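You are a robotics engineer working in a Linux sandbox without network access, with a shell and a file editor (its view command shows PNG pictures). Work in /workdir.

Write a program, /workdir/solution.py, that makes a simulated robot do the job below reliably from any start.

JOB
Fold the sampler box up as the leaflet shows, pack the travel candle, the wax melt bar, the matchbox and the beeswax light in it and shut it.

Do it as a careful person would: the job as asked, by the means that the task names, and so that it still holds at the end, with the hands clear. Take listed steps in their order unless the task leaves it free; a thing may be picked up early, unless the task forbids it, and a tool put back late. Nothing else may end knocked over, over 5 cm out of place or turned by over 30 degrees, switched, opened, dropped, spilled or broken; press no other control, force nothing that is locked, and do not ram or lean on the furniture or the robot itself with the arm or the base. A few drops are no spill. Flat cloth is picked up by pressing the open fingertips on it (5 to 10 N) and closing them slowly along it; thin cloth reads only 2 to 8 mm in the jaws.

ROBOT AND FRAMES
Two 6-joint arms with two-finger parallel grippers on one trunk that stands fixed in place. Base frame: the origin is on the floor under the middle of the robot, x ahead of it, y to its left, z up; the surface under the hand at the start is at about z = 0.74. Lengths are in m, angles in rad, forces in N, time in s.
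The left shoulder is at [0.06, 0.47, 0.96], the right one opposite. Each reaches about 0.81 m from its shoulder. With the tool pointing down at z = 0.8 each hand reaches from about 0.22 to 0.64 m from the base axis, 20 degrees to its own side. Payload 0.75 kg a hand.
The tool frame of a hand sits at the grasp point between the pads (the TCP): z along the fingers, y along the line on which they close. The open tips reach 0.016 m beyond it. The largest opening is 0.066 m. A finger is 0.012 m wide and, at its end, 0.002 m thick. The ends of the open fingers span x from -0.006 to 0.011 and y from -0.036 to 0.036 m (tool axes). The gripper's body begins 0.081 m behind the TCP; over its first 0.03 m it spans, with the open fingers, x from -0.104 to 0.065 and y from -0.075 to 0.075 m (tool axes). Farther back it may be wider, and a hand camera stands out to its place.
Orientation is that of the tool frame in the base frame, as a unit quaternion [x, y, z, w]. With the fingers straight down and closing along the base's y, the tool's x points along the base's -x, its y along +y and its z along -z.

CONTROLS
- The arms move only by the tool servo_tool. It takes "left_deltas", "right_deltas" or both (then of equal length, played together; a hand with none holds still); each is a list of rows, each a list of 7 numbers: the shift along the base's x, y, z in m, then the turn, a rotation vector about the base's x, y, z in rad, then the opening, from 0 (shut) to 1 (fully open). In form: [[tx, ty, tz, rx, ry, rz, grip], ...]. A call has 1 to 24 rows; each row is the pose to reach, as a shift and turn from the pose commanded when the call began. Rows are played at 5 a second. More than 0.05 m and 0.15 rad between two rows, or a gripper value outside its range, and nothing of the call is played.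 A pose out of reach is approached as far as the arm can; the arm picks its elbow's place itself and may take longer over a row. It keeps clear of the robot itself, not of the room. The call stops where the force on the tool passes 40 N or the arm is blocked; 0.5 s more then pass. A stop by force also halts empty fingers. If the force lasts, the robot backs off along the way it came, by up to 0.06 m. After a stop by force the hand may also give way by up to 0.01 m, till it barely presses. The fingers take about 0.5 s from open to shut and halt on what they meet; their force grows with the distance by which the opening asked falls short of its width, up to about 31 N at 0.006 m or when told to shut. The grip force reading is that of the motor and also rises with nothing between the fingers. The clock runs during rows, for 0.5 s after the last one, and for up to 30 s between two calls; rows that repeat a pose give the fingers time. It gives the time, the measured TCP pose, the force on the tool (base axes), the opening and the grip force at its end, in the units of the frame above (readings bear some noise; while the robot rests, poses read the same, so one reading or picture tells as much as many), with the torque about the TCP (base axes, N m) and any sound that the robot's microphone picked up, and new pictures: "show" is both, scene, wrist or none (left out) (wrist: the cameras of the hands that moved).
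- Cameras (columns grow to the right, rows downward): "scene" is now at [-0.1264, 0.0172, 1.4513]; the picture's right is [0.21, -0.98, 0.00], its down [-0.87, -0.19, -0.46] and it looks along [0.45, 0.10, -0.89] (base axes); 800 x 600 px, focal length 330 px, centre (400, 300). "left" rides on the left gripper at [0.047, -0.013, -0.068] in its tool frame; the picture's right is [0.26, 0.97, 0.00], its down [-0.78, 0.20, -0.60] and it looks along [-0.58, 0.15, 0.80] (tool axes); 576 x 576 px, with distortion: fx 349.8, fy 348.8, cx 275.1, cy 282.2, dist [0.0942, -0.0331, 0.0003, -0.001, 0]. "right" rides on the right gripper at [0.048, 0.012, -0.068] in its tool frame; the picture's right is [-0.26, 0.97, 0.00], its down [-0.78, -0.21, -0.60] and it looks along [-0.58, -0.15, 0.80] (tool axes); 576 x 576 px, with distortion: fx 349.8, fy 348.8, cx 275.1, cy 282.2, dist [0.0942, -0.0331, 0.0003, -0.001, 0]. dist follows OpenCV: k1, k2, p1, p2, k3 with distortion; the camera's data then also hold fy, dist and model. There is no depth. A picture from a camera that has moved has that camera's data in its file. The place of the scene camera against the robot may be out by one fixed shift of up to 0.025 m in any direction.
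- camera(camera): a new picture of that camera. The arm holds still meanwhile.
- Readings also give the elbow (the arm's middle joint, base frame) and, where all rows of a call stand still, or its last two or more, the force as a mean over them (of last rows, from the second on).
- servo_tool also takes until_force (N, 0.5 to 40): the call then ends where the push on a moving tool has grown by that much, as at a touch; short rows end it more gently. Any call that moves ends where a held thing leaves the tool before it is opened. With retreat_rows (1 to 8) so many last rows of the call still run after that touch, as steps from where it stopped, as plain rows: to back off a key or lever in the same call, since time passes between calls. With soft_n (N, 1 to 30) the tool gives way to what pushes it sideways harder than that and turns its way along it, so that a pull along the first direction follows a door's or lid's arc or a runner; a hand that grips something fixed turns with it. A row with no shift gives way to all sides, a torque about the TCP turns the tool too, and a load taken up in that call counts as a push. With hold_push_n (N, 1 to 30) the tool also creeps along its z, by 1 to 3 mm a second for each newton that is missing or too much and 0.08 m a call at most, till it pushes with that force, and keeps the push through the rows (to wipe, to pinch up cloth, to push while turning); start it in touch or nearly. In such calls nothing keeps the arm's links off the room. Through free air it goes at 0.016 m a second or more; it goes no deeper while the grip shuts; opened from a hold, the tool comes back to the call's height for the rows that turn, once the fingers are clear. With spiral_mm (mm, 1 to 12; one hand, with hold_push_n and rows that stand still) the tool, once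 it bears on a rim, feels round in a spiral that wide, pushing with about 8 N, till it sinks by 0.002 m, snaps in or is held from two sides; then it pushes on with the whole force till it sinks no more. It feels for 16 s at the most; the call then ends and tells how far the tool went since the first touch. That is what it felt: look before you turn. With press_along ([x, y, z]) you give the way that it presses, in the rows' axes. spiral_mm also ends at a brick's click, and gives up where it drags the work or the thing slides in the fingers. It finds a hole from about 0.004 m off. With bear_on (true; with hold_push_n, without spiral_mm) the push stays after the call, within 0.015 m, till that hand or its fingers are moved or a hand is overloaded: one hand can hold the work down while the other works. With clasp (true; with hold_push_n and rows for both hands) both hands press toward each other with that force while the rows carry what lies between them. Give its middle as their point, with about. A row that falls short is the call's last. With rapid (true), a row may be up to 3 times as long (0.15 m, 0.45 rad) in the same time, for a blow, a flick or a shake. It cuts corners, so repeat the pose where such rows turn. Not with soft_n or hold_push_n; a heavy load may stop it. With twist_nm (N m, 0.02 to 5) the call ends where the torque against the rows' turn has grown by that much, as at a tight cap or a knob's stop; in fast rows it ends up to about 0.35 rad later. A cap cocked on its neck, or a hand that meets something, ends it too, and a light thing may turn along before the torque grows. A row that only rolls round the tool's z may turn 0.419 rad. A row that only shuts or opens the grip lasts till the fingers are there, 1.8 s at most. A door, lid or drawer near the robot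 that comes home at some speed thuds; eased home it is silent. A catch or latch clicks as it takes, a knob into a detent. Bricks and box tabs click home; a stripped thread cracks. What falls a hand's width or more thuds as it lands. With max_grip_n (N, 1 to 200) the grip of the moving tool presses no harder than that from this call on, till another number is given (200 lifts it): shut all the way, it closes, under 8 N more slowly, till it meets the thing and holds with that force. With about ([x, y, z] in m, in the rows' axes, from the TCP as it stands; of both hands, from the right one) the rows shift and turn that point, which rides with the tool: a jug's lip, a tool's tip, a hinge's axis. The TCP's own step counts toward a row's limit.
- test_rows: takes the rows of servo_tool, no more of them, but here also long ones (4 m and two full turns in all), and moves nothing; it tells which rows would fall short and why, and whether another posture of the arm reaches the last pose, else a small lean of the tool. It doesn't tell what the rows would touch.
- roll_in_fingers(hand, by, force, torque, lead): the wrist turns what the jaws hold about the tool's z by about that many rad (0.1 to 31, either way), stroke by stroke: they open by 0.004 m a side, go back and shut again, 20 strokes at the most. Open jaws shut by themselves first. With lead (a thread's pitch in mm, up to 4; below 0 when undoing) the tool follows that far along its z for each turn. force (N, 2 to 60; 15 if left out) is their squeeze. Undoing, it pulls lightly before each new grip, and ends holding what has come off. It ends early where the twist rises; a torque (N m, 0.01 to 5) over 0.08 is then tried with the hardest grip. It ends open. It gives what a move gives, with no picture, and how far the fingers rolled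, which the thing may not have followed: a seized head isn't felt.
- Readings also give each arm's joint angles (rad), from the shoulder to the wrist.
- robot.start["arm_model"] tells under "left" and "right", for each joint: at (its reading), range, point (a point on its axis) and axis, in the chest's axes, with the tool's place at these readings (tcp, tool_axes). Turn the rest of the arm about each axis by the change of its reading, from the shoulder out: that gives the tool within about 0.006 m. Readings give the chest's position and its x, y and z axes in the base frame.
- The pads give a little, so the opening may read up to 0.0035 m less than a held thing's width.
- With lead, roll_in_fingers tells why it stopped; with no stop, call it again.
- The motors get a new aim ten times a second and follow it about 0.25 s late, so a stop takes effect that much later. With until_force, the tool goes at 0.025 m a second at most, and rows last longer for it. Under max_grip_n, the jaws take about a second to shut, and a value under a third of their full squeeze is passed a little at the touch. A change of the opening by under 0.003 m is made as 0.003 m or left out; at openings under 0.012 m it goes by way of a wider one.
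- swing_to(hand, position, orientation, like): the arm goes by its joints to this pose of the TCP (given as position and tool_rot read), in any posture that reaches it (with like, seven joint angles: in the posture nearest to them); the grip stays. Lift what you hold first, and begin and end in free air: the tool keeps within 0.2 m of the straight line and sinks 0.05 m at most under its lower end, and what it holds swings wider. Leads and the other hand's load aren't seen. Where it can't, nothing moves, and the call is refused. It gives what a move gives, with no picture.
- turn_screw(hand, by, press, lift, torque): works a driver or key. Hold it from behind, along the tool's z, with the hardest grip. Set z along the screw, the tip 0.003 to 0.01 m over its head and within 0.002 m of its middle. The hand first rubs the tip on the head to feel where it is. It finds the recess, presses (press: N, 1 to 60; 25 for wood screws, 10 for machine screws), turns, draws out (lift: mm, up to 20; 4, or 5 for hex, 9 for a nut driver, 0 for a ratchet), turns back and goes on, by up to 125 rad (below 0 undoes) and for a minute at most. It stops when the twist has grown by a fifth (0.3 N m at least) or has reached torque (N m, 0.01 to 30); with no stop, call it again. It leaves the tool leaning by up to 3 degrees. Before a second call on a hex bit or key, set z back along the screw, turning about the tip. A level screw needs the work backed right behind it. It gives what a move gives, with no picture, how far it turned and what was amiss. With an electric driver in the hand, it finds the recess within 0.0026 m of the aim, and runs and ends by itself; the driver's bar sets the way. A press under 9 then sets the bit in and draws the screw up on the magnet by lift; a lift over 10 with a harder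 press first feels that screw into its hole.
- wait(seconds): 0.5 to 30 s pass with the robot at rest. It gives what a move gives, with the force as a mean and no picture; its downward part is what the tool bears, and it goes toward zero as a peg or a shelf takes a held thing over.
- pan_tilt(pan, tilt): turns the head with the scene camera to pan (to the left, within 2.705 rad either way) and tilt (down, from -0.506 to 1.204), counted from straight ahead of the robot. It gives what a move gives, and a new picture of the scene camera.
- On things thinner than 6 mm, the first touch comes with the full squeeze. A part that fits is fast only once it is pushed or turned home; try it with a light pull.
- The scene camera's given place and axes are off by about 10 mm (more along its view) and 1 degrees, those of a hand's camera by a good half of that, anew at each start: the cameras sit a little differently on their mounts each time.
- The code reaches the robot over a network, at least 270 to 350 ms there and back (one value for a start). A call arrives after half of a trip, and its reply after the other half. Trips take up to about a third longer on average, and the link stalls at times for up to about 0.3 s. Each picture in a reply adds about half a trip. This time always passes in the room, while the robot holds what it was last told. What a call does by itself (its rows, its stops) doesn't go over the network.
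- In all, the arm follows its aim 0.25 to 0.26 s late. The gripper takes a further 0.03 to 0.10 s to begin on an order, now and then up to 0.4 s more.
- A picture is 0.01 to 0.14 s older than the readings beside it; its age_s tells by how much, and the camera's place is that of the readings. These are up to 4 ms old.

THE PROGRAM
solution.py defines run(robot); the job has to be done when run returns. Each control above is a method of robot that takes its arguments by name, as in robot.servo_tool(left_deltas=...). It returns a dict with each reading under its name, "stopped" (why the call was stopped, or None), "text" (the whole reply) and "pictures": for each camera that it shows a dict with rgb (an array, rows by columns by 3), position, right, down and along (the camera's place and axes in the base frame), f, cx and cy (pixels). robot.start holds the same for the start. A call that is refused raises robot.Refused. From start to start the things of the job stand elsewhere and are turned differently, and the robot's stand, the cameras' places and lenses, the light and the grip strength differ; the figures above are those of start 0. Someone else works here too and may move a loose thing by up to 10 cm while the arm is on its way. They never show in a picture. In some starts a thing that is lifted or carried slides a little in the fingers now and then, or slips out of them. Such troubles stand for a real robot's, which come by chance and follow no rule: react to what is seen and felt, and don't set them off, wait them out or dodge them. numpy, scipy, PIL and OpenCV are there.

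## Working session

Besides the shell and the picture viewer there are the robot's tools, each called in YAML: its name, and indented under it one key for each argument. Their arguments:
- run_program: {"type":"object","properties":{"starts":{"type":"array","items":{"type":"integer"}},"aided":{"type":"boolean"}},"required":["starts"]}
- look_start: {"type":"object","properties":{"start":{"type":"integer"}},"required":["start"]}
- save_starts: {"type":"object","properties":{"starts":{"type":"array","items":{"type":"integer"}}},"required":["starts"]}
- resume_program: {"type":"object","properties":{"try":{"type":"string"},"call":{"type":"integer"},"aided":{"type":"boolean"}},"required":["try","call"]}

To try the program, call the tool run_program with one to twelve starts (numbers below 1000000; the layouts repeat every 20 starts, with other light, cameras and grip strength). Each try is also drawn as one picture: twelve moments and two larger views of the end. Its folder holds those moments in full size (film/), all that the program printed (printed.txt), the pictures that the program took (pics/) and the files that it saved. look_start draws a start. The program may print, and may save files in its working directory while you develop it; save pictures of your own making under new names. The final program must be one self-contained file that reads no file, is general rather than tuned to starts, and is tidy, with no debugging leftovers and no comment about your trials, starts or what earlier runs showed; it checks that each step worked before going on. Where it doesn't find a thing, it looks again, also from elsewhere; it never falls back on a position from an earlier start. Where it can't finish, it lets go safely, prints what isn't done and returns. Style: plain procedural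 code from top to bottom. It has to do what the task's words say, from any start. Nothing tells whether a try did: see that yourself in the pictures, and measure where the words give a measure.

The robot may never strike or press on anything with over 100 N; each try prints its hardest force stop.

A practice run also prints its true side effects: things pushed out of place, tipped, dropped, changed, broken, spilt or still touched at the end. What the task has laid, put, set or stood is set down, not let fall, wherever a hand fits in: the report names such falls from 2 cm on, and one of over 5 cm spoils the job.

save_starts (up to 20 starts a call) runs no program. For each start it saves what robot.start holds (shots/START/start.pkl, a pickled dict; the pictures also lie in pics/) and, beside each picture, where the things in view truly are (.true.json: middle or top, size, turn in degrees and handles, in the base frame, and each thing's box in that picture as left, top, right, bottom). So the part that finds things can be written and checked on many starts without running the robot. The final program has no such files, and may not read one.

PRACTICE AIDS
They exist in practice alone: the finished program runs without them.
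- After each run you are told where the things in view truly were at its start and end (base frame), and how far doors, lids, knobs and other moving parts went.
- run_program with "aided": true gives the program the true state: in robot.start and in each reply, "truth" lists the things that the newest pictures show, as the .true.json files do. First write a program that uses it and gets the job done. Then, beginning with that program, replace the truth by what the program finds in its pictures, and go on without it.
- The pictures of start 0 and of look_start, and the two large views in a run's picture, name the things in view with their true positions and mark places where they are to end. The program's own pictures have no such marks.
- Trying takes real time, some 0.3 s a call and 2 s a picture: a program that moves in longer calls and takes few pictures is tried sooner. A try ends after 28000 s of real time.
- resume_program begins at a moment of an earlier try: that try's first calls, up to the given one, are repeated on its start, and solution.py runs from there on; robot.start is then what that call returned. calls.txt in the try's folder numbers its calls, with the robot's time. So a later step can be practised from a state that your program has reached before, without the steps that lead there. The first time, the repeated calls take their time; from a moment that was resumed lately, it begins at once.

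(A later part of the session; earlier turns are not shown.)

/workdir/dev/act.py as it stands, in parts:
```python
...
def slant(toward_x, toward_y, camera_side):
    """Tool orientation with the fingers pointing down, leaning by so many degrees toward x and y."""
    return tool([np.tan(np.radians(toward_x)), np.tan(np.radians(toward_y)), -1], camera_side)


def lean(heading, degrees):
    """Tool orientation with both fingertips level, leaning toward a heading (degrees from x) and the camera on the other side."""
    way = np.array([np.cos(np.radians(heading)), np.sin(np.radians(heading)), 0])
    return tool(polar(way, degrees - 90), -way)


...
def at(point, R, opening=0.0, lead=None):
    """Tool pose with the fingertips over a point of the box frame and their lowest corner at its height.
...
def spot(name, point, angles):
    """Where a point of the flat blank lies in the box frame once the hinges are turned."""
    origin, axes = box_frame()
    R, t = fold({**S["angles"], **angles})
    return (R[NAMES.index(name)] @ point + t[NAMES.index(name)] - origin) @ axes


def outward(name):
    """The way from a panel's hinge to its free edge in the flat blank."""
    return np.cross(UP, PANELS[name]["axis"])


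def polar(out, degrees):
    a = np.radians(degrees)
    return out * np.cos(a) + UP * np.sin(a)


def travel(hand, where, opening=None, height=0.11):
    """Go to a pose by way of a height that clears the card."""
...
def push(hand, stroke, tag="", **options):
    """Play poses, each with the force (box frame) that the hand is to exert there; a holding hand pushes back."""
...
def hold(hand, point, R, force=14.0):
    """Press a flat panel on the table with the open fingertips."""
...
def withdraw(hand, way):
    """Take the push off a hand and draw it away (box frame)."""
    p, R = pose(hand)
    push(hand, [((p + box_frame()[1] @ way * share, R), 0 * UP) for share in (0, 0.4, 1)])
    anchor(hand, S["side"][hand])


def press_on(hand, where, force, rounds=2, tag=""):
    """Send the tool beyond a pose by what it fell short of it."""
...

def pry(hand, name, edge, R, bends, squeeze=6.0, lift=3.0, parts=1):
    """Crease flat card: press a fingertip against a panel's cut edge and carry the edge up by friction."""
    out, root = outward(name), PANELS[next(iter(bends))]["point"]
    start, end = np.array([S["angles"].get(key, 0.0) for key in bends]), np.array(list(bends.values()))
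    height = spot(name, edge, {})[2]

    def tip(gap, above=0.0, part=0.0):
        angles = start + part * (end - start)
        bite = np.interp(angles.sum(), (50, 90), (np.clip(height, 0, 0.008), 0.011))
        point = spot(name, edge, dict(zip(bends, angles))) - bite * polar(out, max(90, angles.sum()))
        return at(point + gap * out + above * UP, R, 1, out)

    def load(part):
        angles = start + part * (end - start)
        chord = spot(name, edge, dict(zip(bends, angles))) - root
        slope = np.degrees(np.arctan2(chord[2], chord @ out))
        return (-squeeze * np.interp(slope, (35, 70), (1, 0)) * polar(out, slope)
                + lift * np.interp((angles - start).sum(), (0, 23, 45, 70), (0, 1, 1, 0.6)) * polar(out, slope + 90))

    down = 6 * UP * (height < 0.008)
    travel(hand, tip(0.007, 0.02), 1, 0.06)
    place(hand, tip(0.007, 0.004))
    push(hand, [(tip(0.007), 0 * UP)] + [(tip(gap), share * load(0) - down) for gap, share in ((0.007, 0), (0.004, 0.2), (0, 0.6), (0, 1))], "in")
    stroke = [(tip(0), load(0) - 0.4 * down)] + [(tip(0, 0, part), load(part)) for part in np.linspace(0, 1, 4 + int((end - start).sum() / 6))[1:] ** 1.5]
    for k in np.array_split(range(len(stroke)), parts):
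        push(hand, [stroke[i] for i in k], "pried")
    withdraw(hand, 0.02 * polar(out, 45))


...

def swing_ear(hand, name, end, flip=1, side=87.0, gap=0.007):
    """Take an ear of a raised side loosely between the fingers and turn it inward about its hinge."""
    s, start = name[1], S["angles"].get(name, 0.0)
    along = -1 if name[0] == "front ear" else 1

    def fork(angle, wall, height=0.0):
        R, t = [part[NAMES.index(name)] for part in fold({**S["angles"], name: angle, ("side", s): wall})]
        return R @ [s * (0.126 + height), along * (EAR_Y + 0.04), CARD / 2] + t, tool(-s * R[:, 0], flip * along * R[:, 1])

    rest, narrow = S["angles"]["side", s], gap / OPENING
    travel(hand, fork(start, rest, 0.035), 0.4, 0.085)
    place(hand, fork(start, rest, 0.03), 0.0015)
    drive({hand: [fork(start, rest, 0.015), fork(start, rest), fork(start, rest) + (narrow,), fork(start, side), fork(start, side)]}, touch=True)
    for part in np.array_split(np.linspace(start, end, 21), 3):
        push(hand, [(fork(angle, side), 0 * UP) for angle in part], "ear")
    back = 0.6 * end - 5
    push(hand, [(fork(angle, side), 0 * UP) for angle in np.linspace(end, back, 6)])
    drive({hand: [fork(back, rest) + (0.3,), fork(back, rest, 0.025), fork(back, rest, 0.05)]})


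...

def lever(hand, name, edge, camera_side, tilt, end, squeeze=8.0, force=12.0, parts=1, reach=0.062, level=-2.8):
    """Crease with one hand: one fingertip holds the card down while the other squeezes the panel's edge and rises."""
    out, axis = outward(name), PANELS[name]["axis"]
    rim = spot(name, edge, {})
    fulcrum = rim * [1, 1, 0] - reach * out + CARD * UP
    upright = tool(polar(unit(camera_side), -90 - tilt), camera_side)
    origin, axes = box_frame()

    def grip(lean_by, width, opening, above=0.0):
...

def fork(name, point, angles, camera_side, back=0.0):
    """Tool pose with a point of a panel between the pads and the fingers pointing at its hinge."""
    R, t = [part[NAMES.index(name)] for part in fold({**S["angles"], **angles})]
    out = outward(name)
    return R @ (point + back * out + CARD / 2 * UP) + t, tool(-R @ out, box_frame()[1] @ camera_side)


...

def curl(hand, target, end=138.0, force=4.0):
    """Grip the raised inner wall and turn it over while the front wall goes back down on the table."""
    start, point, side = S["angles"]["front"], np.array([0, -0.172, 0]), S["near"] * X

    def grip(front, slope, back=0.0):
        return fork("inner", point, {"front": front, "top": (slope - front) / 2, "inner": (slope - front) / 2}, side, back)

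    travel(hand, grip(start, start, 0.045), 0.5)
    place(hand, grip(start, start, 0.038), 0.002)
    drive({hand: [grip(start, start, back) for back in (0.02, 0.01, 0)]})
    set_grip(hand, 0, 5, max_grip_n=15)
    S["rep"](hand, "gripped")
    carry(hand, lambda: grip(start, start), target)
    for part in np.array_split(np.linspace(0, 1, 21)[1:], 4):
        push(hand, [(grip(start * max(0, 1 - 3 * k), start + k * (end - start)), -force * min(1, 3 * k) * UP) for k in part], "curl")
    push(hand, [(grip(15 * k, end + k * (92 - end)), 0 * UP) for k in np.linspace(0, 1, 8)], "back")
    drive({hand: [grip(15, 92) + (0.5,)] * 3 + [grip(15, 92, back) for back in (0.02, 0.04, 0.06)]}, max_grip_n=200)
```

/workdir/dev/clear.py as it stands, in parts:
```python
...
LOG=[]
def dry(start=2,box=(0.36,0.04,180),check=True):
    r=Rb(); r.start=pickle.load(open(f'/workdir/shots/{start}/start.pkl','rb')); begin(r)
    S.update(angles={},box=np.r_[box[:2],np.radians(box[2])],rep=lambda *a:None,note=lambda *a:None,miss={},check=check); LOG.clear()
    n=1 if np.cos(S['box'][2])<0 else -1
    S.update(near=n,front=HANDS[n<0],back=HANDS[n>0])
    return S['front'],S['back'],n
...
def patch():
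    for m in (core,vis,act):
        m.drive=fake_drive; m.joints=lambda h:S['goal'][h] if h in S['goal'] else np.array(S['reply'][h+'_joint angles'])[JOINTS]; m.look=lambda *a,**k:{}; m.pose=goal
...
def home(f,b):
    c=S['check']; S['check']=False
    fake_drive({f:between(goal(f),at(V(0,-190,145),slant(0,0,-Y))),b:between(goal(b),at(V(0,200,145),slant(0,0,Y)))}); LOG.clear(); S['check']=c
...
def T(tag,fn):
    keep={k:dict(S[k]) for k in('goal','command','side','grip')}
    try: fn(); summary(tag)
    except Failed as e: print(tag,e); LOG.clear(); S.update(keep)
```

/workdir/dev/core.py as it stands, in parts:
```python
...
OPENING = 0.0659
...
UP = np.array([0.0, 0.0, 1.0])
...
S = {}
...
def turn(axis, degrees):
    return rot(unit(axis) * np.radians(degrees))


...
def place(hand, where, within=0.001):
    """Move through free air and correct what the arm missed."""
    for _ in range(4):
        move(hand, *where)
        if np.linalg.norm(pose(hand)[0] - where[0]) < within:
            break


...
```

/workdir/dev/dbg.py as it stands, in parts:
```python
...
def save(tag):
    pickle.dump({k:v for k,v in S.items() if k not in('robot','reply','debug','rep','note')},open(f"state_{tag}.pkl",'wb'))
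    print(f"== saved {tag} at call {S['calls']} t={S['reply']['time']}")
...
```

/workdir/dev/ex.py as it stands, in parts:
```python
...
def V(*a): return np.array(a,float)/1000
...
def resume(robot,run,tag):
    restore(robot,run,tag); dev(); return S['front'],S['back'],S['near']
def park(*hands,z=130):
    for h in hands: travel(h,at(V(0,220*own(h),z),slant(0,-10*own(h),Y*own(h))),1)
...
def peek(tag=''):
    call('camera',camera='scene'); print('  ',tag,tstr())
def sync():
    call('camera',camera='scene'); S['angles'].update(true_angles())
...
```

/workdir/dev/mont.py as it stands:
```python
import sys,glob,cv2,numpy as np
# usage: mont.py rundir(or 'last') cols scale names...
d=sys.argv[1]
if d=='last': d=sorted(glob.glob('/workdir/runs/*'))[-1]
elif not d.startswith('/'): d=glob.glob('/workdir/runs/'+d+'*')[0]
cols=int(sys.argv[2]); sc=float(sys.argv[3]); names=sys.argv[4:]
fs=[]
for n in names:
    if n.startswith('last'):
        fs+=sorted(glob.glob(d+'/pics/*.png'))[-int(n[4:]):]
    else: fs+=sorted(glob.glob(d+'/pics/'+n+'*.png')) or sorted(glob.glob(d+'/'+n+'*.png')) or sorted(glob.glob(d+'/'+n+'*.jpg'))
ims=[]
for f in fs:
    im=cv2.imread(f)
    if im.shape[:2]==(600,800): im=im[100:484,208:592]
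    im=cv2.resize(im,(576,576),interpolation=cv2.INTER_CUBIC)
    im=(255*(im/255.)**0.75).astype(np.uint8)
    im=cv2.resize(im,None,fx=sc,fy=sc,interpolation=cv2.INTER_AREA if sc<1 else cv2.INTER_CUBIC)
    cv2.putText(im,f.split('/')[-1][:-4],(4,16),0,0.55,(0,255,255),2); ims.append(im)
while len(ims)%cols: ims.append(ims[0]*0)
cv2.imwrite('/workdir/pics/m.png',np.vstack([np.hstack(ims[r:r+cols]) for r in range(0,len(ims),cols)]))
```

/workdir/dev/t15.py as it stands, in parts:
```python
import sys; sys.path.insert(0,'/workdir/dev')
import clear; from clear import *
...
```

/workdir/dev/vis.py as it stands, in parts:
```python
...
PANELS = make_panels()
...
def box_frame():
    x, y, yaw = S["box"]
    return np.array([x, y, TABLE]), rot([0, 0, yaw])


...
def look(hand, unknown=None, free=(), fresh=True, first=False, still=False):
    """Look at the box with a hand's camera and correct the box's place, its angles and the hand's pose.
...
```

resume_program:
  try: "035_start2"
  call: 294
  aided: true

```text
start 2: the program ran to its end; ended at 590 s after 35 calls; force stops 8, the hardest at 54 N; side effects: none; picture: runs/044_start2/film.png
truly, at the start (base frame, m): sampler box middle [0.409, 0.002, 0.741], turned -174.0 degrees; travel candle middle [0.472, -0.392, 0.75], turned -117.0 degrees; sampler box inside top [0.409, 0.0, 0.743], turned -174.0 degrees; wax melt bar middle [0.298, -0.356, 0.749], turned -61.0 degrees; matchbox middle [0.671, -0.171, 0.748], turned 128.0 degrees; beeswax light middle [0.515, 0.232, 0.749], turned 166.0 degrees; sampler box right side middle [0.299, -0.009, 0.741], turned to 0.0 degrees (shut 90.0, open 0.0); sampler box front wall middle [0.398, 0.108, 0.741], turned to -0.0 degrees (shut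 90.0, open 0.0); sampler box right front ear middle [0.288, 0.098, 0.741], turned to -0.0 degrees (shut 90.0, open 0.0); sampler box right lid wing middle [0.33, -0.218, 0.741], turned to 0.0 degrees (shut 90.0, open 0.0); sampler box wall top middle [0.396, 0.135, 0.741], turned to -0.0 degrees (shut 90.0, open 0.0); sampler box lid middle [0.43, -0.204, 0.741], turned to 0.0 degrees (shut 90.0, open 0.0); sampler box inner wall middle [0.393, 0.163, 0.741], turned to 0.0 degrees (shut 90.0, open 0.0); sampler box right back ear middle [0.31, -0.114, 0.741], turned to 0.0 degrees (shut 90.0, open 0.0); sampler box back wall middle [0.42, -0.104, 0.741], turned to -0.0 degrees (shut 90.0, open 0.0); sampler box lid flap middle [0.44, -0.3, 0.741], turned to 0.0 degrees (shut 90.0, open 0.0)
truly, at the end (base frame, m): sampler box middle [0.39, -0.011, 0.742], turned 178.0 degrees; travel candle middle [0.472, -0.392, 0.75], turned -117.0 degrees; sampler box inside top [0.39, -0.012, 0.743], turned 178.0 degrees; wax melt bar middle [0.365, -0.427, 0.749], turned -88.0 degrees; matchbox middle [0.671, -0.171, 0.748], turned 128.0 degrees; beeswax light middle [0.419, 0.42, 0.749], turned 166.0 degrees; sampler box lid middle [0.382, -0.218, 0.742], turned to -0.1 degrees (shut 90.0, open 0.0); sampler box lid flap middle [0.378, -0.314, 0.742], turned to 0.3 degrees (shut 90.0, open 0.0); sampler box right lid wing middle [0.281, -0.217, 0.742], turned to 0.2 degrees (shut 90.0, open 0.0); sampler box left lid wing middle [0.483, -0.225, 0.742], turned to 0.3 degrees (shut 90.0, open 0.0); sampler box back wall middle [0.386, -0.117, 0.742], turned to 0.2 degrees (shut 90.0, open 0.0); sampler box right back ear middle [0.32, -0.093, 0.772], turned to 75.2 degrees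 (shut 90.0, open 0.0); sampler box left back ear middle [0.454, -0.1, 0.772], turned to 72.6 degrees (shut 90.0, open 0.0); sampler box inner wall middle [0.397, 0.15, 0.746], turned to 2.3 degrees (shut 90.0, open 0.0); sampler box wall top middle [0.396, 0.123, 0.742], turned to 7.0 degrees (shut 90.0, open 0.0); sampler box front wall middle [0.395, 0.096, 0.742], turned to -0.7 degrees (shut 90.0, open 0.0)
truly, parts that move: sampler box right side turns from 90 (shut) to 0 (open) degrees: 0 at the start, 0 to 74.9 on the way, 74.9 at the end; sampler box front wall turns from 90 (shut) to 0 (open) degrees: -0 at the start, -0.7 to 0.5 on the way, -0.7 at the end; sampler box right front ear turns from 90 (shut) to 0 (open) degrees: -0 at the start, -0 to 75.2 on the way, 75.1 at the end; sampler box right lid wing turns from 90 (shut) to 0 (open) degrees: 0 at the start, 0 to 0.2 on the way, 0.2 at the end; sampler box wall top turns from 90 (shut) to 0 (open) degrees: -0 at the start, -0.3 to 8.3 on the way, 7 at the end; sampler box lid turns from 90 (shut) to 0 (open) degrees: 0 at the start, -0.4 to 0 on the way, -0.1 at the end; sampler box inner wall turns from 90 (shut) to 0 (open) degrees: 0 at the start, -0.1 to 2.6 on the way, 2.3 at the end; sampler box right back ear turns from 90 (shut) to 0 (open) degrees: 0 at the start, 0 to 75.7 on the way, 75.2 at the end
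179
#303 pried l tip=(16.7 -114.3 68.1) miss=(0.6 0.2 1.2) F=(1 -2 -3) w=66.0  TRUE top=8 inner=2 box=(384 -2 0) 179
#304 pried l tip=(1.5 -49.5 103.2) miss=(-8.0 -14.8 2.7) F=(14 -30 6) w=61.9  TRUE  box=(390 -7 0) 178
   pried TRUE  box=(391 -8 0) 178
#311 look l 0.91 rot=(-0.1 -0.0 1.2) d=(-11.2 5.3 -0.1) front=1[16, 16] TRUE  box=(391 -8 0) 178
== saved a at call 311 t=549.5
stopped: stopped in row 22 (left hand): the force on the tool passed its limit at 46 N (the readings are from after the stop); the commanded pose is now the measured one
stopped: stopped in row 4 (left hand): the force on the tool passed its limit at 40 N (the readings are from after the stop); the commanded pose is now the measured one
stopped: stopped in row 4 (left hand): the force on the tool passed its limit at 44 N (the readings are from after the stop); the commanded pose is now the measured one
stopped: stopped in row 4 (left hand): the force on the tool passed its limit at 42 N (the readings are from after the stop); the commanded pose is now the measured one
stopped: stopped in row 4 (left hand): the force on the tool passed its limit at 42 N (the readings are from after the stop); the commanded pose is now the measured one
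stopped: stopped in row 3 (left hand): the force on the tool passed its limit at 44 N (the readings are from after the stop); the commanded pose is now the measured one
#318 gripped l tip=(-9.0 -203.8 82.5) miss=(0.1 0.0 0.0) F=(2 0 0) w=0.0  TRUE  box=(391 -8 0) 178
stopped: stopped in row 3 (left hand): the force on the tool passed its limit at 40 N (the readings are from after the stop); the commanded pose is now the measured one
stopped: stopped in row 4 (left hand): the force on the tool passed its limit at 54 N (the readings are from after the stop); the commanded pose is now the measured one
#320 curl l tip=(-19.9 -132.7 79.0) miss=(0.1 0.0 0.0) F=(1 -1 2) w=0.0  TRUE  box=(391 -8 0) 178
#321 curl l tip=(7.1 -146.9 16.9) miss=(1.3 -1.3 -1.2) F=(1 -2 -3) w=0.0  TRUE  box=(391 -8 0) 178
#322 curl l tip=(6.3 -133.4 18.3) miss=(0.4 -2.0 -2.1) F=(5 -5 0) w=0.0  TRUE  box=(391 -8 0) 178
#323 curl l tip=(8.8 -120.2 11.5) miss=(1.3 -1.3 -2.2) F=(5 -9 4) w=0.0  TRUE top=6 box=(390 -10 1) 178
#324 back l tip=(2.6 -134.1 37.0) miss=(-0.4 -1.5 -1.0) F=(-6 4 -3) w=0.0  TRUE  box=(390 -11 1) 178
   curled TRUE  box=(390 -11 1) 178
#329 look l 0.80 rot=(0.1 -0.0 2.2) d=(-15.2 65.7 -1.5) front=-1[30, 32] TRUE  box=(390 -11 1) 178
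== saved z at call 329 t=587.7
```

```bash
cd /workdir; head -5 runs/044*/printed.txt | cut -c1-250; for r in 036 037 040; do echo == $r; cat runs/${r}*/printed.txt | cut -c1-200 | head -30; done; python3 dev/mont.py last 3 0.6 fit296 303_ 304_ ; ls runs/044*/pics | head
```

```text
#296 look l 0.87 rot=(0.1 0.1 0.0) d=(0.3 -0.4 -0.2)  TRUE side+=75 fear+=75 bear+=76 side-=75 fear-=75 bear-=73 box=(384 -1 0) 179
#303 pried l tip=(16.7 -114.3 68.1) miss=(0.6 0.2 1.2) F=(1 -2 -3) w=66.0  TRUE top=8 inner=2 box=(384 -2 0) 179
#304 pried l tip=(1.5 -49.5 103.2) miss=(-8.0 -14.8 2.7) F=(14 -30 6) w=61.9  TRUE  box=(390 -7 0) 178
   pried TRUE  box=(391 -8 0) 178
#311 look l 0.91 rot=(-0.1 -0.0 1.2) d=(-11.2 5.3 -0.1) front=1[16, 16] TRUE  box=(391 -8 0) 178
== 036
#300 in l tip=(6.3 -151.1 6.2) miss=(-7.6 -14.9 0.4) F=(1 -16 -0) w=66.0  TRUE side+=75 fear+=75 bear+=76 side-=75 fear-=75 bear-=73 box=(384 -2 0) 179
      edge gap [ 1.2 -0.2  1.2]
#301 in l tip=(6.1 -150.8 6.6) miss=(-6.0 -16.7 -2.8) F=(5 -21 -1) w=66.0  TRUE side+=75 fear+=75 bear+=76 side-=75 fear-=75 bear-=73 box=(384 -2 0) 179
      edge gap [1.  0.1 1.6]
#302 pried l tip=(6.0 -83.0 103.7) miss=(-0.5 -1.7 -0.9) F=(5 -6 0) w=66.0  TRUE top=2 inner=-2 side+=75 fear+=75 bear+=75 side-=75 fear-=75 bear-=73 box=(384 -3 0) 179
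   pried TRUE top=2 inner=-2 side+=75 fear+=75 bear+=75 side-=75 fear-=75 bear-=73 box=(384 -3 0) 179
#307 look l 0.87 rot=(0.1 -0.0 0.1) d=(0.2 1.4 0.2) front=1[17, 17] TRUE top=2 inner=-2 side+=75 fear+=75 bear+=75 side-=75 fear-=75 bear-=73 box=(384 -3 0) 179
#311 in l tip=(7.1 -150.2 6.3) miss=(-6.8 -13.9 0.6) F=(4 -16 -4) w=66.0  TRUE top=2 inner=-2 side+=75 fear+=75 bear+=75 side-=75 fear-=75 bear-=73 box=(383 -4 0) 179
      edge gap [2.  0.8 1.3]
#312 in l tip=(6.9 -149.7 7.2) miss=(-5.3 -15.5 -2.2) F=(1 -17 -2) w=66.0  TRUE top=3 side+=75 fear+=75 bear+=75 side-=75 fear-=75 bear-=73 box=(383 -4 0) 179
      edge gap [1.8 1.3 2.2]
#313 pried l tip=(6.9 -83.0 103.8) miss=(0.5 -2.2 0.5) F=(6 -6 0) w=66.0  TRUE front=18 top=7 side+=75 fear+=75 bear+=75 side-=75 fear-=75 bear-=73 box=(383 -4 0) 179
   pried TRUE front=18 top=7 side+=75 fear+=75 bear+=75 side-=75 fear-=75 bear-=73 box=(383 -4 0) 179
#318 look l 0.85 rot=(-0.4 -0.0 -0.1) d=(0.6 0.2 -2.3) front=17[16, 16] TRUE front=18 top=7 side+=75 fear+=75 bear+=75 side-=75 fear-=75 bear-=73 box=(383 -4 0) 179
== saved c at call 318 t=567.0
stopped: stopped in row 4 (left hand): the force on the tool passed its limit at 42 N (the readings are from after the stop); the commanded pose is now the measured one
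#320 up l tip=(-1.4 -201.1 9.2) miss=(-1.1 -5.8 4.8) F=(1 -1 3) w=45.2  TRUE front=8 top=6 side+=75 fear+=75 bear+=75 side-=75 fear-=75 bear-=73 box=(383 -5 0) 179
#321 roll 20 l tip=(1.6 -94.1 79.0) miss=(-0.8 -5.3 -2.6) F=(4 -7 3) w=46.2  TRUE front=40 top=30 inner=12 side+=75 fear+=75 bear+=75 side-=75 fear-=75 bear-=73 box=(386 -15 0) 176
#322 roll 40 l tip=(1.0 -82.6 72.9) miss=(-1.3 -4.9 -1.5) F=(5 -9 4) w=46.2  TRUE front=48 top=34 inner=13 side+=75 fear+=75 bear+=75 side-=75 fear-=75 bear-=73 box=(386 -15 0) 176
#323 roll 60 l tip=(-2.7 -75.0 62.9) miss=(-4.4 -5.3 -0.7) F=(5 -10 6) w=46.2  TRUE front=59 top=31 inner=10 side+=73 fear+=78 bear+=75 side-=73 fear-=78 bear-=73 box=(386 -15 0) 176
#324 roll 80 l tip=(-2.1 -65.1 62.9) miss=(-3.2 -0.4 12.0) F=(10 -13 20) w=45.9  TRUE front=71 top=25 inner=8 side+=72 fear+=83 bear+=75 side-=72 fear-=83 bear-=73 box=(386 -15 0) 176
#325 roll 100 l tip=(-1.3 -60.1 41.1) miss=(-1.8 4.2 3.8) F=(1 -4 3) w=46.2  TRUE front=73 top=19 inner=7 side+=72 fear+=83 bear+=75 side-=72 fear-=83 bear-=73 box=(386 -15 0) 176
#326 roll 120 l tip=(1.7 -68.7 21.7) miss=(1.8 -2.0 -3.3) F=(-2 1 3) w=43.2  TRUE front=51 top=19 inner=7 side+=72 fear+=75 bear+=75 side-=72 fear-=75 box=(386 -15 0) 176
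== saved z at call 326 t=588.0
== 037
8 7 6 | [ 1.1 -8.3  0.6] [2.3 0.1 1.1] [2.7 0.6 8.3] [3.0, 1.4, 1.1] (384 -2)
8 7 8 | [-0.3 -7.1  0.6] [2.5 1.8 1.5] [ 2.1  2.9 13.4] [1.4, 7.8, 7.6] (383 -4)
14 7 7 | [ 0.5 -7.6  0.7] [3.2 1.1 1.1] [ 3.3  1.7 10.8] [3.4, 3.5, 3.2] (383 -4)
20 7 7 | [-0.  -8.2  0.2] [1.3 2.  1.3] [ 1.1  2.6 10.1] [3.1, 3.5, 3.2] (383 -4)
8 5 6 | [ 1.7 -7.6  0.6] [ 1.9 -0.1  1.2] [1.9 0.5 8.9] [3.1, 3.4, 3.0] (383 -5)
3 7 7 | [-0.8 -7.4  1. ] [ 1.8 -0.3  1.5] [ 1.8  0.4 10.1] [3.1, 3.8, 3.5] (382 -5)
8 10 8 | [-0.1 -8.4  0.6] [1.8 0.9 1.1] [1.7 1.7 9.9] [1.4, 6.0, 5.8] (382 -6)
== saved z at call 361 t=616.4
== 040
#367 pried l tip=(7.4 -150.3 8.7) miss=(-7.8 -22.4 -8.4) F=(-1 -20 -4) w=66.0  TRUE front=2 side+=75 fear+=75 bear+=75 side-=75 fear-=75 bear-=73 box=(382 -6 0) 180
#368 pried l tip=(9.5 -130.8 36.1) miss=(-6.5 -8.6 3.4) F=(-1 -4 -3) w=66.0  TRUE front=5 top=13 inner=33 side+=75 fear+=75 bear+=75 side-=75 fear-=75 bear-=73 box=(382 -6 0) 180
#369 pried l tip=(11.9 -117.3 49.4) miss=(-6.3 -5.1 1.3) F=(-1 -6 -3) w=66.0  TRUE front=16 top=16 inner=34 side+=75 fear+=75 bear+=75 side-=75 fear-=75 bear-=73 box=(382 -6 0) 180
#370 pried l tip=(16.2 -104.4 52.4) miss=(-2.2 -5.4 -1.2) F=(6 -9 2) w=66.0  TRUE front=28 top=14 inner=33 side+=75 fear+=75 bear+=75 side-=75 fear-=75 bear-=73 box=(381 -5 0) 180
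#371 pried l tip=(10.7 -89.6 53.8) miss=(-2.2 -5.2 0.0) F=(7 -9 2) w=66.0  TRUE front=47 top=10 inner=24 side+=75 fear+=75 bear+=75 side-=75 fear-=75 bear-=73 box=(381 -5 0) 180
   pried TRUE front=19 top=3 inner=15 side+=75 fear+=75 bear+=75 side-=75 fear-=75 bear-=73 box=(381 -6 0) 180
== saved c at call 375 t=641.1
== saved z at call 375 t=641.1
351_left.json
351_left.png
352_scene.json
352_scene.png
353_left.json
353_left.png
359_left.json
359_left.png
359_right.json
359_right.png
```

```bash
cd /workdir; cat >> dev/act.py <<'EOF'


def pad(point, R, opening, out):
    """Tool pose with the low corner of the outer finger's pad at a point of the box frame."""
    way = np.sign(R[:, 1] @ out) * R[:, 1]
    corner = R @ [0.0079 if R[2, 0] < 0 else -0.002, 0, 0.016] + way * opening * OPENING / 2
    origin, axes = box_frame()
    return origin + axes @ (point - corner), axes @ R, opening


def curl_up(hand, end=90.0, squeeze=6.5, parts=1, over=-12.0):
    """Press a fingertip against the inner wall's cut edge and lift it, so that the wall buckles up at its top."""
    edge, start = np.array([0, -0.1858, 0]), S["angles"].get("top", 0.0) + S["angles"].get("inner", 0.0)
    height = spot("inner", edge, {})[2]

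    def tip(bend, gap=0.0, above=0.0):
        angles = {"front": S["angles"].get("front", 0.0) * np.interp(bend - start, (0, 10), (1, 0)), "top": bend / 2, "inner": bend / 2}
        R = slant(0, np.interp(bend, (12, 50), (8, over)), S["near"] * X)
        bite = np.interp(bend, (30, 90), (np.clip(height, 0, 0.008), 0.022))
        return pad(spot("inner", edge, angles) + bite * R[:, 2] - gap * Y + above * UP, R, np.interp(bend, (40, 70), (1, 0.5)), -Y)

    down = 6 * UP * (height < 0.008)
    travel(hand, tip(start, 0.007, 0.02)[:2], 1, 0.06)
    place(hand, tip(start, 0.007, 0.004)[:2])
    push(hand, [(tip(start, 0.007), 0 * UP)] + [(tip(start, gap), share * squeeze * Y - down) for gap, share in ((0.007, 0), (0.004, 0.2), (0, 0.6), (0, 1))], "in")
    stroke = [(tip(start), squeeze * Y - 0.4 * down)]
    stroke += [(tip(bend), np.interp(bend, (30, 70), (squeeze, 2.0)) * Y) for bend in start + (end - start) * np.linspace(0, 1, 19)[1:] ** 1.5]
    for k in np.array_split(range(len(stroke)), parts):
        push(hand, [stroke[i] for i in k], "pried")
    withdraw(hand, 0.045 * UP - 0.01 * Y)
EOF
cat > solution.py <<'EOF'
import sys; sys.path.insert(0,'/workdir/dev')
from ex import *
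@guarded
def run(robot):
    f,b,n=resume(robot,'035','b'); S['quiet']=('down',); sync()
    look(f,still=True)
    curl_up(f,parts=5); sync(); peek('pried'); save('a')
EOF
cat > dev/t16.py <<'EOF'
import sys; sys.path.insert(0,'/workdir/dev')
import clear; from clear import *
clear.patch(); from act import *; import act
act.press_on=lambda *a,**k:None
for box in ((0.384,0.0,179),):
    f,b,n=dry(2,box); home(f,b); park(b); LOG.clear()
    S['angles']={('side',n):74,('side',-n):74,**{(e+' ear',s):75 for e in('front','back') for s in(1,-1)}}
    T('hold',lambda:hold(b,V(0,35,2.8),lean(-90,28)))
    T(f'curl {box}',lambda:curl_up(f))
EOF
python3 dev/t16.py
```

```text
hold | card r=16(('back ear', -1))
curl (0.384, 0.0, 179) | card r=10(('back ear', -1)) hands=12(rail/d405)
```

resume_program:
  try: "035_start2"
  call: 294
  aided: true

```text
start 2: the program ran to its end; ended at 547 s after 16 calls; force stops 0; side effects: sampler is still touched; picture: runs/045_start2/film.png
truly, at the start (base frame, m): sampler box middle [0.409, 0.002, 0.741], turned -174.0 degrees; travel candle middle [0.472, -0.392, 0.75], turned -117.0 degrees; sampler box inside top [0.409, 0.0, 0.743], turned -174.0 degrees; wax melt bar middle [0.298, -0.356, 0.749], turned -61.0 degrees; matchbox middle [0.671, -0.171, 0.748], turned 128.0 degrees; beeswax light middle [0.515, 0.232, 0.749], turned 166.0 degrees; sampler box right side middle [0.299, -0.009, 0.741], turned to 0.0 degrees (shut 90.0, open 0.0); sampler box front wall middle [0.398, 0.108, 0.741], turned to -0.0 degrees (shut 90.0, open 0.0); sampler box right front ear middle [0.288, 0.098, 0.741], turned to -0.0 degrees (shut 90.0, open 0.0); sampler box right lid wing middle [0.33, -0.218, 0.741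], turned to 0.0 degrees (shut 90.0, open 0.0); sampler box wall top middle [0.396, 0.135, 0.741], turned to -0.0 degrees (shut 90.0, open 0.0); sampler box lid middle [0.43, -0.204, 0.741], turned to 0.0 degrees (shut 90.0, open 0.0); sampler box inner wall middle [0.393, 0.163, 0.741], turned to 0.0 degrees (shut 90.0, open 0.0); sampler box right back ear middle [0.31, -0.114, 0.741], turned to 0.0 degrees (shut 90.0, open 0.0); sampler box back wall middle [0.42, -0.104, 0.741], turned to -0.0 degrees (shut 90.0, open 0.0); sampler box lid flap middle [0.44, -0.3, 0.741], turned to 0.0 degrees (shut 90.0, open 0.0)
truly, at the end (base frame, m): sampler box middle [0.384, -0.002, 0.741], turned 179.0 degrees; travel candle middle [0.472, -0.392, 0.75], turned -117.0 degrees; sampler box inside top [0.384, -0.004, 0.743], turned 179.0 degrees; wax melt bar middle [0.365, -0.427, 0.749], turned -88.0 degrees; matchbox middle [0.671, -0.171, 0.748], turned 128.0 degrees; beeswax light middle [0.419, 0.42, 0.749], turned 166.0 degrees; sampler box back wall middle [0.381, -0.109, 0.742], turned to 0.2 degrees (shut 90.0, open 0.0); sampler box left back ear middle [0.449, -0.09, 0.772], turned to 73.4 degrees (shut 90.0, open 0.0); sampler box right back ear middle [0.315, -0.086, 0.772], turned to 75.3 degrees (shut 90.0, open 0.0); sampler box wall top middle [0.386, 0.132, 0.742], turned to 0.5 degrees (shut 90.0, open 0.0); sampler box right front ear middle [0.32, 0.084, 0.773], turned to 75.2 degrees (shut 90.0, open 0.0); sampler box front wall middle [0.386, 0.104, 0.741], turned to -0.0 degrees (shut 90.0, open 0.0); sampler box inner wall middle [0.387, 0.159, 0.742], turned to 1.3 degrees (shut 90.0, open 0.0); sampler box left side middle [0.476, -0.004,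 0.765], turned to 75.1 degrees (shut 90.0, open 0.0); sampler box left front ear middle [0.451, 0.082, 0.772], turned to 75.2 degrees (shut 90.0, open 0.0); sampler box right side middle [0.291, -0.001, 0.765], turned to 74.9 degrees (shut 90.0, open 0.0)
truly, parts that move: sampler box right side turns from 90 (shut) to 0 (open) degrees: 0 at the start, 0 to 74.9 on the way, 74.9 at the end; sampler box front wall turns from 90 (shut) to 0 (open) degrees: -0 at the start, -0 to 2 on the way, -0 at the end; sampler box right front ear turns from 90 (shut) to 0 (open) degrees: -0 at the start, -0 to 75.2 on the way, 75.2 at the end; sampler box right lid wing turns from 90 (shut) to 0 (open) degrees: 0 at the start, 0 to 0 on the way, 0 at the end; sampler box wall top turns from 90 (shut) to 0 (open) degrees: -0 at the start, -0.3 to 7.5 on the way, 0.5 at the end; sampler box lid turns from 90 (shut) to 0 (open) degrees: 0 at the start, -0.1 to 0 on the way, -0.1 at the end; sampler box inner wall turns from 90 (shut) to 0 (open) degrees: 0 at the start, 0 to 7.4 on the way, 1.3 at the end; sampler box right back ear turns from 90 (shut) to 0 (open) degrees: 0 at the start, 0 to 75.7 on the way, 75.3 at the end
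#296 look l 0.87 rot=(0.1 0.1 0.0) d=(0.3 -0.4 -0.2)  TRUE side+=75 fear+=75 bear+=76 side-=75 fear-=75 bear-=73 box=(384 -1 0) 179
#302 in l tip=(7.8 -150.9 6.3) miss=(-8.2 -11.9 4.0) F=(0 -16 0) w=66.0  TRUE  box=(384 -2 0) 179
#303 pried l tip=(7.7 -150.5 8.2) miss=(-5.2 -15.9 -6.8) F=(1 -15 -3) w=66.0  TRUE  box=(384 -2 0) 179
#304 pried l tip=(7.4 -148.5 19.9) miss=(-7.0 -18.0 -5.2) F=(6 -20 4) w=66.0  TRUE top=8 inner=7 box=(384 -2 0) 179
#305 pried l tip=(13.6 -127.5 29.4) miss=(-0.5 0.0 0.9) F=(4 -4 0) w=62.9  TRUE  box=(384 -2 0) 179
#306 pried l tip=(8.7 -135.1 31.6) miss=(-0.5 -0.5 -1.2) F=(6 -7 1) w=34.0  TRUE  box=(384 -2 0) 179
#307 pried l tip=(8.8 -118.7 29.7) miss=(-0.2 0.6 -0.5) F=(5 -7 1) w=34.0  TRUE  box=(384 -2 0) 179
   pried TRUE  box=(384 -2 0) 179
== saved a at call 310 t=545.5
== saved z at call 310 t=545.5
```

```bash
cd /workdir; sed -i 's/for bend in start + (end - start) \* np.linspace(0, 1, 19)\[1:\] \*\* 1.5\]/for bend in start + (end - start) * np.linspace(0, 1, 9)[1:] ** 1.4]/' dev/act.py
cat > solution.py <<'EOF'
import sys; sys.path.insert(0,'/workdir/dev')
from ex import *
@guarded
def run(robot):
    f,b,n=resume(robot,'035','b'); S['quiet']=('down','in'); sync()
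    look(f,still=True)
    for k in range(4):
        curl_up(f,parts=1); sync(); peek('pried'); print({k:S['angles'][k] for k in('front','top','inner')})
        if S['angles']['front']+S['angles']['top']+S['angles']['inner']>30: break
    save('a')
EOF
```

```text
(no output)
```

resume_program:
  try: "035_start2"
  call: 294
  aided: true

```text
start 2: the program ran to its end; ended at 552 s after 20 calls; force stops 0; side effects: sampler is still touched; picture: runs/046_start2/film.png
truly, at the start (base frame, m): sampler box middle [0.409, 0.002, 0.741], turned -174.0 degrees; travel candle middle [0.472, -0.392, 0.75], turned -117.0 degrees; sampler box inside top [0.409, 0.0, 0.743], turned -174.0 degrees; wax melt bar middle [0.298, -0.356, 0.749], turned -61.0 degrees; matchbox middle [0.671, -0.171, 0.748], turned 128.0 degrees; beeswax light middle [0.515, 0.232, 0.749], turned 166.0 degrees; sampler box right side middle [0.299, -0.009, 0.741], turned to 0.0 degrees (shut 90.0, open 0.0); sampler box front wall middle [0.398, 0.108, 0.741], turned to -0.0 degrees (shut 90.0, open 0.0); sampler box right front ear middle [0.288, 0.098, 0.741], turned to -0.0 degrees (shut 90.0, open 0.0); sampler box right lid wing middle [0.33, -0.218, 0.741], turned to 0.0 degrees (shut 90.0, open 0.0); sampler box wall top middle [0.396, 0.135, 0.741], turned to -0.0 degrees (shut 90.0, open 0.0); sampler box lid middle [0.43, -0.204, 0.741], turned to 0.0 degrees (shut 90.0, open 0.0); sampler box inner wall middle [0.393, 0.163, 0.741], turned to 0.0 degrees (shut 90.0, open 0.0); sampler box right back ear middle [0.31, -0.114, 0.741], turned to 0.0 degrees (shut 90.0, open 0.0); sampler box back wall middle [0.42, -0.104, 0.741], turned to -0.0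 degrees (shut 90.0, open 0.0); sampler box lid flap middle [0.44, -0.3, 0.741], turned to 0.0 degrees (shut 90.0, open 0.0)
truly, at the end (base frame, m): sampler box middle [0.385, -0.006, 0.741], turned 178.0 degrees; travel candle middle [0.472, -0.392, 0.75], turned -117.0 degrees; sampler box inside top [0.385, -0.008, 0.743], turned 178.0 degrees; wax melt bar middle [0.365, -0.427, 0.749], turned -88.0 degrees; matchbox middle [0.671, -0.171, 0.748], turned 128.0 degrees; beeswax light middle [0.419, 0.42, 0.749], turned 166.0 degrees; sampler box back wall middle [0.381, -0.112, 0.741], turned to 0.2 degrees (shut 90.0, open 0.0); sampler box inner wall middle [0.391, 0.15, 0.756], turned to 36.7 degrees (shut 90.0, open 0.0); sampler box left back ear middle [0.449, -0.095, 0.772], turned to 73.4 degrees (shut 90.0, open 0.0); sampler box right back ear middle [0.315, -0.089, 0.772], turned to 75.6 degrees (shut 90.0, open 0.0); sampler box wall top middle [0.39, 0.128, 0.742], turned to 0.5 degrees (shut 90.0, open 0.0); sampler box front wall middle [0.389, 0.1, 0.741], turned to -0.0 degrees (shut 90.0, open 0.0); sampler box right front ear middle [0.323, 0.082, 0.773], turned to 75.2 degrees (shut 90.0, open 0.0); sampler box left side middle [0.478, -0.01, 0.765], turned to 75.1 degrees (shut 90.0, open 0.0); sampler box right side middle [0.292, -0.003, 0.765], turned to 74.9 degrees (shut 90.0, open 0.0); sampler box left front ear middle [0.454, 0.077, 0.772], turned to 75.1 degrees (shut 90.0, open 0.0)
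truly, parts that move: sampler box right side turns from 90 (shut) to 0 (open) degrees: 0 at the start, 0 to 74.9 on the way, 74.9 at the end; sampler box front wall turns from 90 (shut) to 0 (open) degrees: -0 at the start, -0 to 0.1 on the way, -0 at the end; sampler box right front ear turns from 90 (shut) to 0 (open) degrees: -0 at the start, -0 to 75.2 on the way, 75.2 at the end; sampler box right lid wing turns from 90 (shut) to 0 (open) degrees: 0 at the start, 0 to 0 on the way, 0 at the end; sampler box wall top turns from 90 (shut) to 0 (open) degrees: -0 at the start, -0.5 to 10.8 on the way, 0.5 at the end; sampler box lid turns from 90 (shut) to 0 (open) degrees: 0 at the start, -0.1 to 0 on the way, -0.1 at the end; sampler box inner wall turns from 90 (shut) to 0 (open) degrees: 0 at the start, 0 to 73.9 on the way, 36.7 at the end; sampler box right back ear turns from 90 (shut) to 0 (open) degrees: 0 at the start, 0 to 75.7 on the way, 75.6 at the end
#296 look l 0.87 rot=(0.0 0.1 0.0) d=(0.3 -0.4 -0.2)  TRUE side+=75 fear+=75 bear+=76 side-=75 fear-=75 bear-=73 box=(384 -1 0) 179
#302 pried l tip=(8.9 -118.4 30.1) miss=(-0.1 0.9 -0.1) F=(5 -7 1) w=33.3  TRUE inner=15 box=(385 -5 0) 178
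   pried TRUE  box=(385 -5 0) 178
{'front': 0.0, 'top': -0.5, 'inner': 15.3}
#311 pried l tip=(4.9 -124.4 30.9) miss=(-4.1 -5.2 0.7) F=(4 -10 3) w=33.3  TRUE top=11 inner=74 box=(385 -6 0) 178
   pried TRUE inner=37 box=(385 -6 0) 178
{'front': -0.0, 'top': 0.5, 'inner': 36.7}
== saved a at call 314 t=550.9
== saved z at call 314 t=550.9
```

```bash
cd /workdir; cp dev/act.py dev/act_old.py; python3 - <<'EOF'
s=open('dev/act.py').read()
a=s.index('def pry(hand'); b=s.index('def swing_ear')
new='''def pad(point, R, opening, out):
    """Tool pose with the low corner of the outer finger's pad at a point of the box frame."""
    way = np.sign(R[:, 1] @ out) * R[:, 1]
    corner = R @ [0.0079 if R[2, 0] < 0 else -0.002, 0, 0.016] + way * opening * OPENING / 2
    origin, axes = box_frame()
    return origin + axes @ (point - corner), axes @ R, opening


def pry(hand, name, edge, R, end=80.0, over=20.0, narrow=0.5, squeeze=6.5):
    """Crease flat card: press a fingertip against a panel's cut edge and carry the edge up briskly by friction."""
    out, start = outward(name), S["angles"].get(name, 0.0)
    height = spot(name, edge, {})[2]

    def tip(angle, gap=0.0, above=0.0):
        turned = turn(PANELS[name]["axis"], np.interp(angle, (12, 50), (0, over))) @ R
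        bite = np.interp(angle, (30, 90), (np.clip(height, 0, 0.008), 0.018))
        point = spot(name, edge, {name: angle}) - bite * polar(out, np.interp(angle, (12, 50), (82, 82 + over)))
        return pad(point + gap * out + above * UP, turned, np.interp(angle, (40, 70), (1, narrow)), out)

    down = 6 * UP * (height < 0.008)
    travel(hand, tip(start, 0.007, 0.02)[:2], 1, 0.07)
    place(hand, tip(start, 0.007, 0.004)[:2])
    stroke = [(tip(start, 0.007), 0 * UP)]
    stroke += [(tip(start, gap), -share * squeeze * out - down) for gap, share in ((0.007, 0), (0.004, 0.2), (0, 0.6), (0, 1))]
    push(hand, stroke, "in")
    stroke = [(tip(start), -squeeze * out - 0.4 * down)]
    stroke += [(tip(angle), -np.interp(angle, (30, 70), (squeeze, 2)) * out) for angle in start + (end - start) * np.linspace(0, 1, 8)[1:] ** 1.4]
    push(hand, stroke, "pried")
    withdraw(hand, 0.05 * UP + 0.01 * out)


def sweep(hand, name, edge, R, end, force=1.5):
    """Push a lifted panel over with the shut fingers."""
    out, start = outward(name), S["angles"][name]
    face = 111.5 - np.degrees(np.arctan2(-R[:, 2] @ out, -R[2, 2]))

    def tip(angle, gap=0.0):
        point = spot(name, edge, {name: angle}) - 0.01 * polar(out, max(angle, face)) + gap * out
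        return at(np.r_[point[:2], max(point[2], 0.002)], R, 0, -out)

    travel(hand, tip(start, 0.012), 0, 0.08)
    place(hand, tip(start, 0.005), 0.002)
    push(hand, [(tip(angle), force * k * polar(out, angle + 90)) for k, angle in zip(np.linspace(0, 1, 12), np.linspace(start, end, 12))], "swept")
    press_on(hand, tip(end), force * polar(out, end + 90), tag="on")
    withdraw(hand, 0.05 * polar(out, 65))


'''
s=s[:a]+new+s[b:]
s=s[:s.index('def lever(')]+s[s.index('def fork(name'):s.index('def curl(hand')]
open('dev/act.py','w').write(s)
EOF
cat > solution.py <<'EOF'
import sys; sys.path.insert(0,'/workdir/dev')
from ex import *
@guarded
def run(robot):
    f,b,n=resume(robot,'046','a'); S['quiet']=('down','in'); sync()
    park(f); look(f,free=['inner']); sync()
    sweep(f,'inner',V(0,-185.8,0),slant(0,8,X*n),168); sync(); print({k:S['angles'][k] for k in('front','top','inner')})
    park(f); look(f,free=['inner','top']); sync(); save('a')
    for k in range(3):
        rim=spot('top',V(0,-137.6,0),{'front':0}); print(rim)
        pry(f,'front',V(0,rim[1]*1000,0),slant(0,8,X*n),60,0,1); sync(); print({k:S['angles'][k] for k in('front','top','inner')})
        if S['angles']['front']>12: break
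    park(f); look(f,free=['front','inner','top']); save('b')
EOF
```

```text
(no output)
```

resume_program:
  try: "046_start2"
  call: 314
  aided: true

```text
start 2: the program ran to its end; ended at 601 s after 25 calls; force stops 0; side effects: sampler is still touched; picture: runs/047_start2/film.png
truly, at the start (base frame, m): sampler box middle [0.409, 0.002, 0.741], turned -174.0 degrees; travel candle middle [0.472, -0.392, 0.75], turned -117.0 degrees; sampler box inside top [0.409, 0.0, 0.743], turned -174.0 degrees; wax melt bar middle [0.298, -0.356, 0.749], turned -61.0 degrees; matchbox middle [0.671, -0.171, 0.748], turned 128.0 degrees; beeswax light middle [0.515, 0.232, 0.749], turned 166.0 degrees; sampler box right side middle [0.299, -0.009, 0.741], turned to 0.0 degrees (shut 90.0, open 0.0); sampler box front wall middle [0.398, 0.108, 0.741], turned to -0.0 degrees (shut 90.0, open 0.0); sampler box right front ear middle [0.288, 0.098, 0.741], turned to -0.0 degrees (shut 90.0, open 0.0); sampler box right lid wing middle [0.33, -0.218, 0.741], turned to 0.0 degrees (shut 90.0, open 0.0); sampler box wall top middle [0.396, 0.135, 0.741], turned to -0.0 degrees (shut 90.0, open 0.0); sampler box lid middle [0.43, -0.204, 0.741], turned to 0.0 degrees (shut 90.0, open 0.0); sampler box inner wall middle [0.393, 0.163, 0.741], turned to 0.0 degrees (shut 90.0, open 0.0); sampler box right back ear middle [0.31, -0.114, 0.741], turned to 0.0 degrees (shut 90.0, open 0.0); sampler box back wall middle [0.42, -0.104, 0.741], turned to -0.0 degrees (shut 90.0, open 0.0); sampler box lid flap middle [0.44, -0.3, 0.741], turned to 0.0 degrees (shut 90.0, open 0.0)
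truly, at the end (base frame, m): sampler box middle [0.384, -0.006, 0.741], turned 178.0 degrees; travel candle middle [0.472, -0.392, 0.75], turned -117.0 degrees; sampler box inside top [0.384, -0.008, 0.743], turned 178.0 degrees; wax melt bar middle [0.365, -0.427, 0.749], turned -88.0 degrees; matchbox middle [0.671, -0.171, 0.748], turned 128.0 degrees; beeswax light middle [0.419, 0.42, 0.749], turned 166.0 degrees; sampler box back wall middle [0.38, -0.112, 0.742], turned to 0.3 degrees (shut 90.0, open 0.0); sampler box left back ear middle [0.449, -0.095, 0.772], turned to 73.3 degrees (shut 90.0, open 0.0); sampler box right back ear middle [0.313, -0.088, 0.773], turned to 75.6 degrees (shut 90.0, open 0.0); sampler box left side middle [0.478, -0.01, 0.765], turned to 73.2 degrees (shut 90.0, open 0.0); sampler box right side middle [0.291, -0.003, 0.765], turned to 73.1 degrees (shut 90.0, open 0.0); sampler box left front ear middle [0.454, 0.077, 0.773], turned to 75.4 degrees (shut 90.0, open 0.0); sampler box inner wall middle [0.389, 0.114, 0.788], turned to 89.4 degrees (shut 90.0, open 0.0); sampler box front wall middle [0.388, 0.098, 0.753], turned to 26.6 degrees (shut 90.0, open 0.0); sampler box right front ear middle [0.321, 0.082, 0.773], turned to 75.4 degrees (shut 90.0, open 0.0); sampler box wall top middle [0.389, 0.122, 0.765], turned to 1.5 degrees (shut 90.0, open 0.0)
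truly, parts that move: sampler box right side turns from 90 (shut) to 0 (open) degrees: 0 at the start, 0 to 74.9 on the way, 73.1 at the end; sampler box front wall turns from 90 (shut) to 0 (open) degrees: -0 at the start, -0.2 to 56.1 on the way, 26.6 at the end; sampler box right front ear turns from 90 (shut) to 0 (open) degrees: -0 at the start, -0 to 79.1 on the way, 75.4 at the end; sampler box right lid wing turns from 90 (shut) to 0 (open) degrees: 0 at the start, 0 to 0 on the way, 0 at the end; sampler box wall top turns from 90 (shut) to 0 (open) degrees: -0 at the start, -0.5 to 10.8 on the way, 1.5 at the end; sampler box lid turns from 90 (shut) to 0 (open) degrees: 0 at the start, -0.2 to 0 on the way, -0.2 at the end; sampler box inner wall turns from 90 (shut) to 0 (open) degrees: 0 at the start, 0 to 155.4 on the way, 89.4 at the end; sampler box right back ear turns from 90 (shut) to 0 (open) degrees: 0 at the start, 0 to 75.7 on the way, 75.6 at the end
#317 look l 0.85 rot=(-0.2 0.0 0.8) d=(-4.0 3.5 -1.3) inner=34[79, 86] TRUE  box=(385 -6 0) 178
#321 swept l tip=(6.3 -93.1 20.8) miss=(0.3 9.1 11.9) F=(2 6 8) w=0.0  TRUE top=6 inner=152 fear+=79 fear-=79 box=(385 -6 0) 178
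#322 on l tip=(7.5 -93.8 19.7) miss=(4.6 16.7 15.0) F=(-1 13 9) w=0.0  TRUE top=3 inner=155 box=(384 -5 0) 178
#323 on l tip=(7.6 -93.9 19.6) miss=(8.6 25.3 18.7) F=(-4 26 12) w=0.0  TRUE  box=(384 -5 0) 178
{'front': -0.0, 'top': 1.0, 'inner': 89.0}
#327 look l 0.77 rot=(-0.1 -0.1 -0.2) d=(1.4 -0.7 -0.2) inner=90[36, 66] top=3[0, 1] TRUE inner=89 fear+=75 fear-=75 box=(384 -5 0) 178
== saved a at call 328 t=577.3
[-5.52821154e-18 -1.37623398e-01  1.18889591e-04]
#335 pried l tip=(6.5 -78.6 51.1) miss=(-4.7 -11.4 3.5) F=(13 -22 19) w=66.0  TRUE front=56 fear+=77 fear-=77 box=(384 -6 0) 178
{'front': 26.6, 'top': 1.5, 'inner': 89.4}
#339 look l 0.93 rot=(-0.1 -0.1 0.1) d=(-0.7 0.7 -0.8) front=25[0, 0] inner=91[60, 66] top=3[1, 1] TRUE front=27 fear+=75 fear-=75 box=(384 -6 0) 178
== saved b at call 339 t=600.0
== saved z at call 339 t=600.0
```

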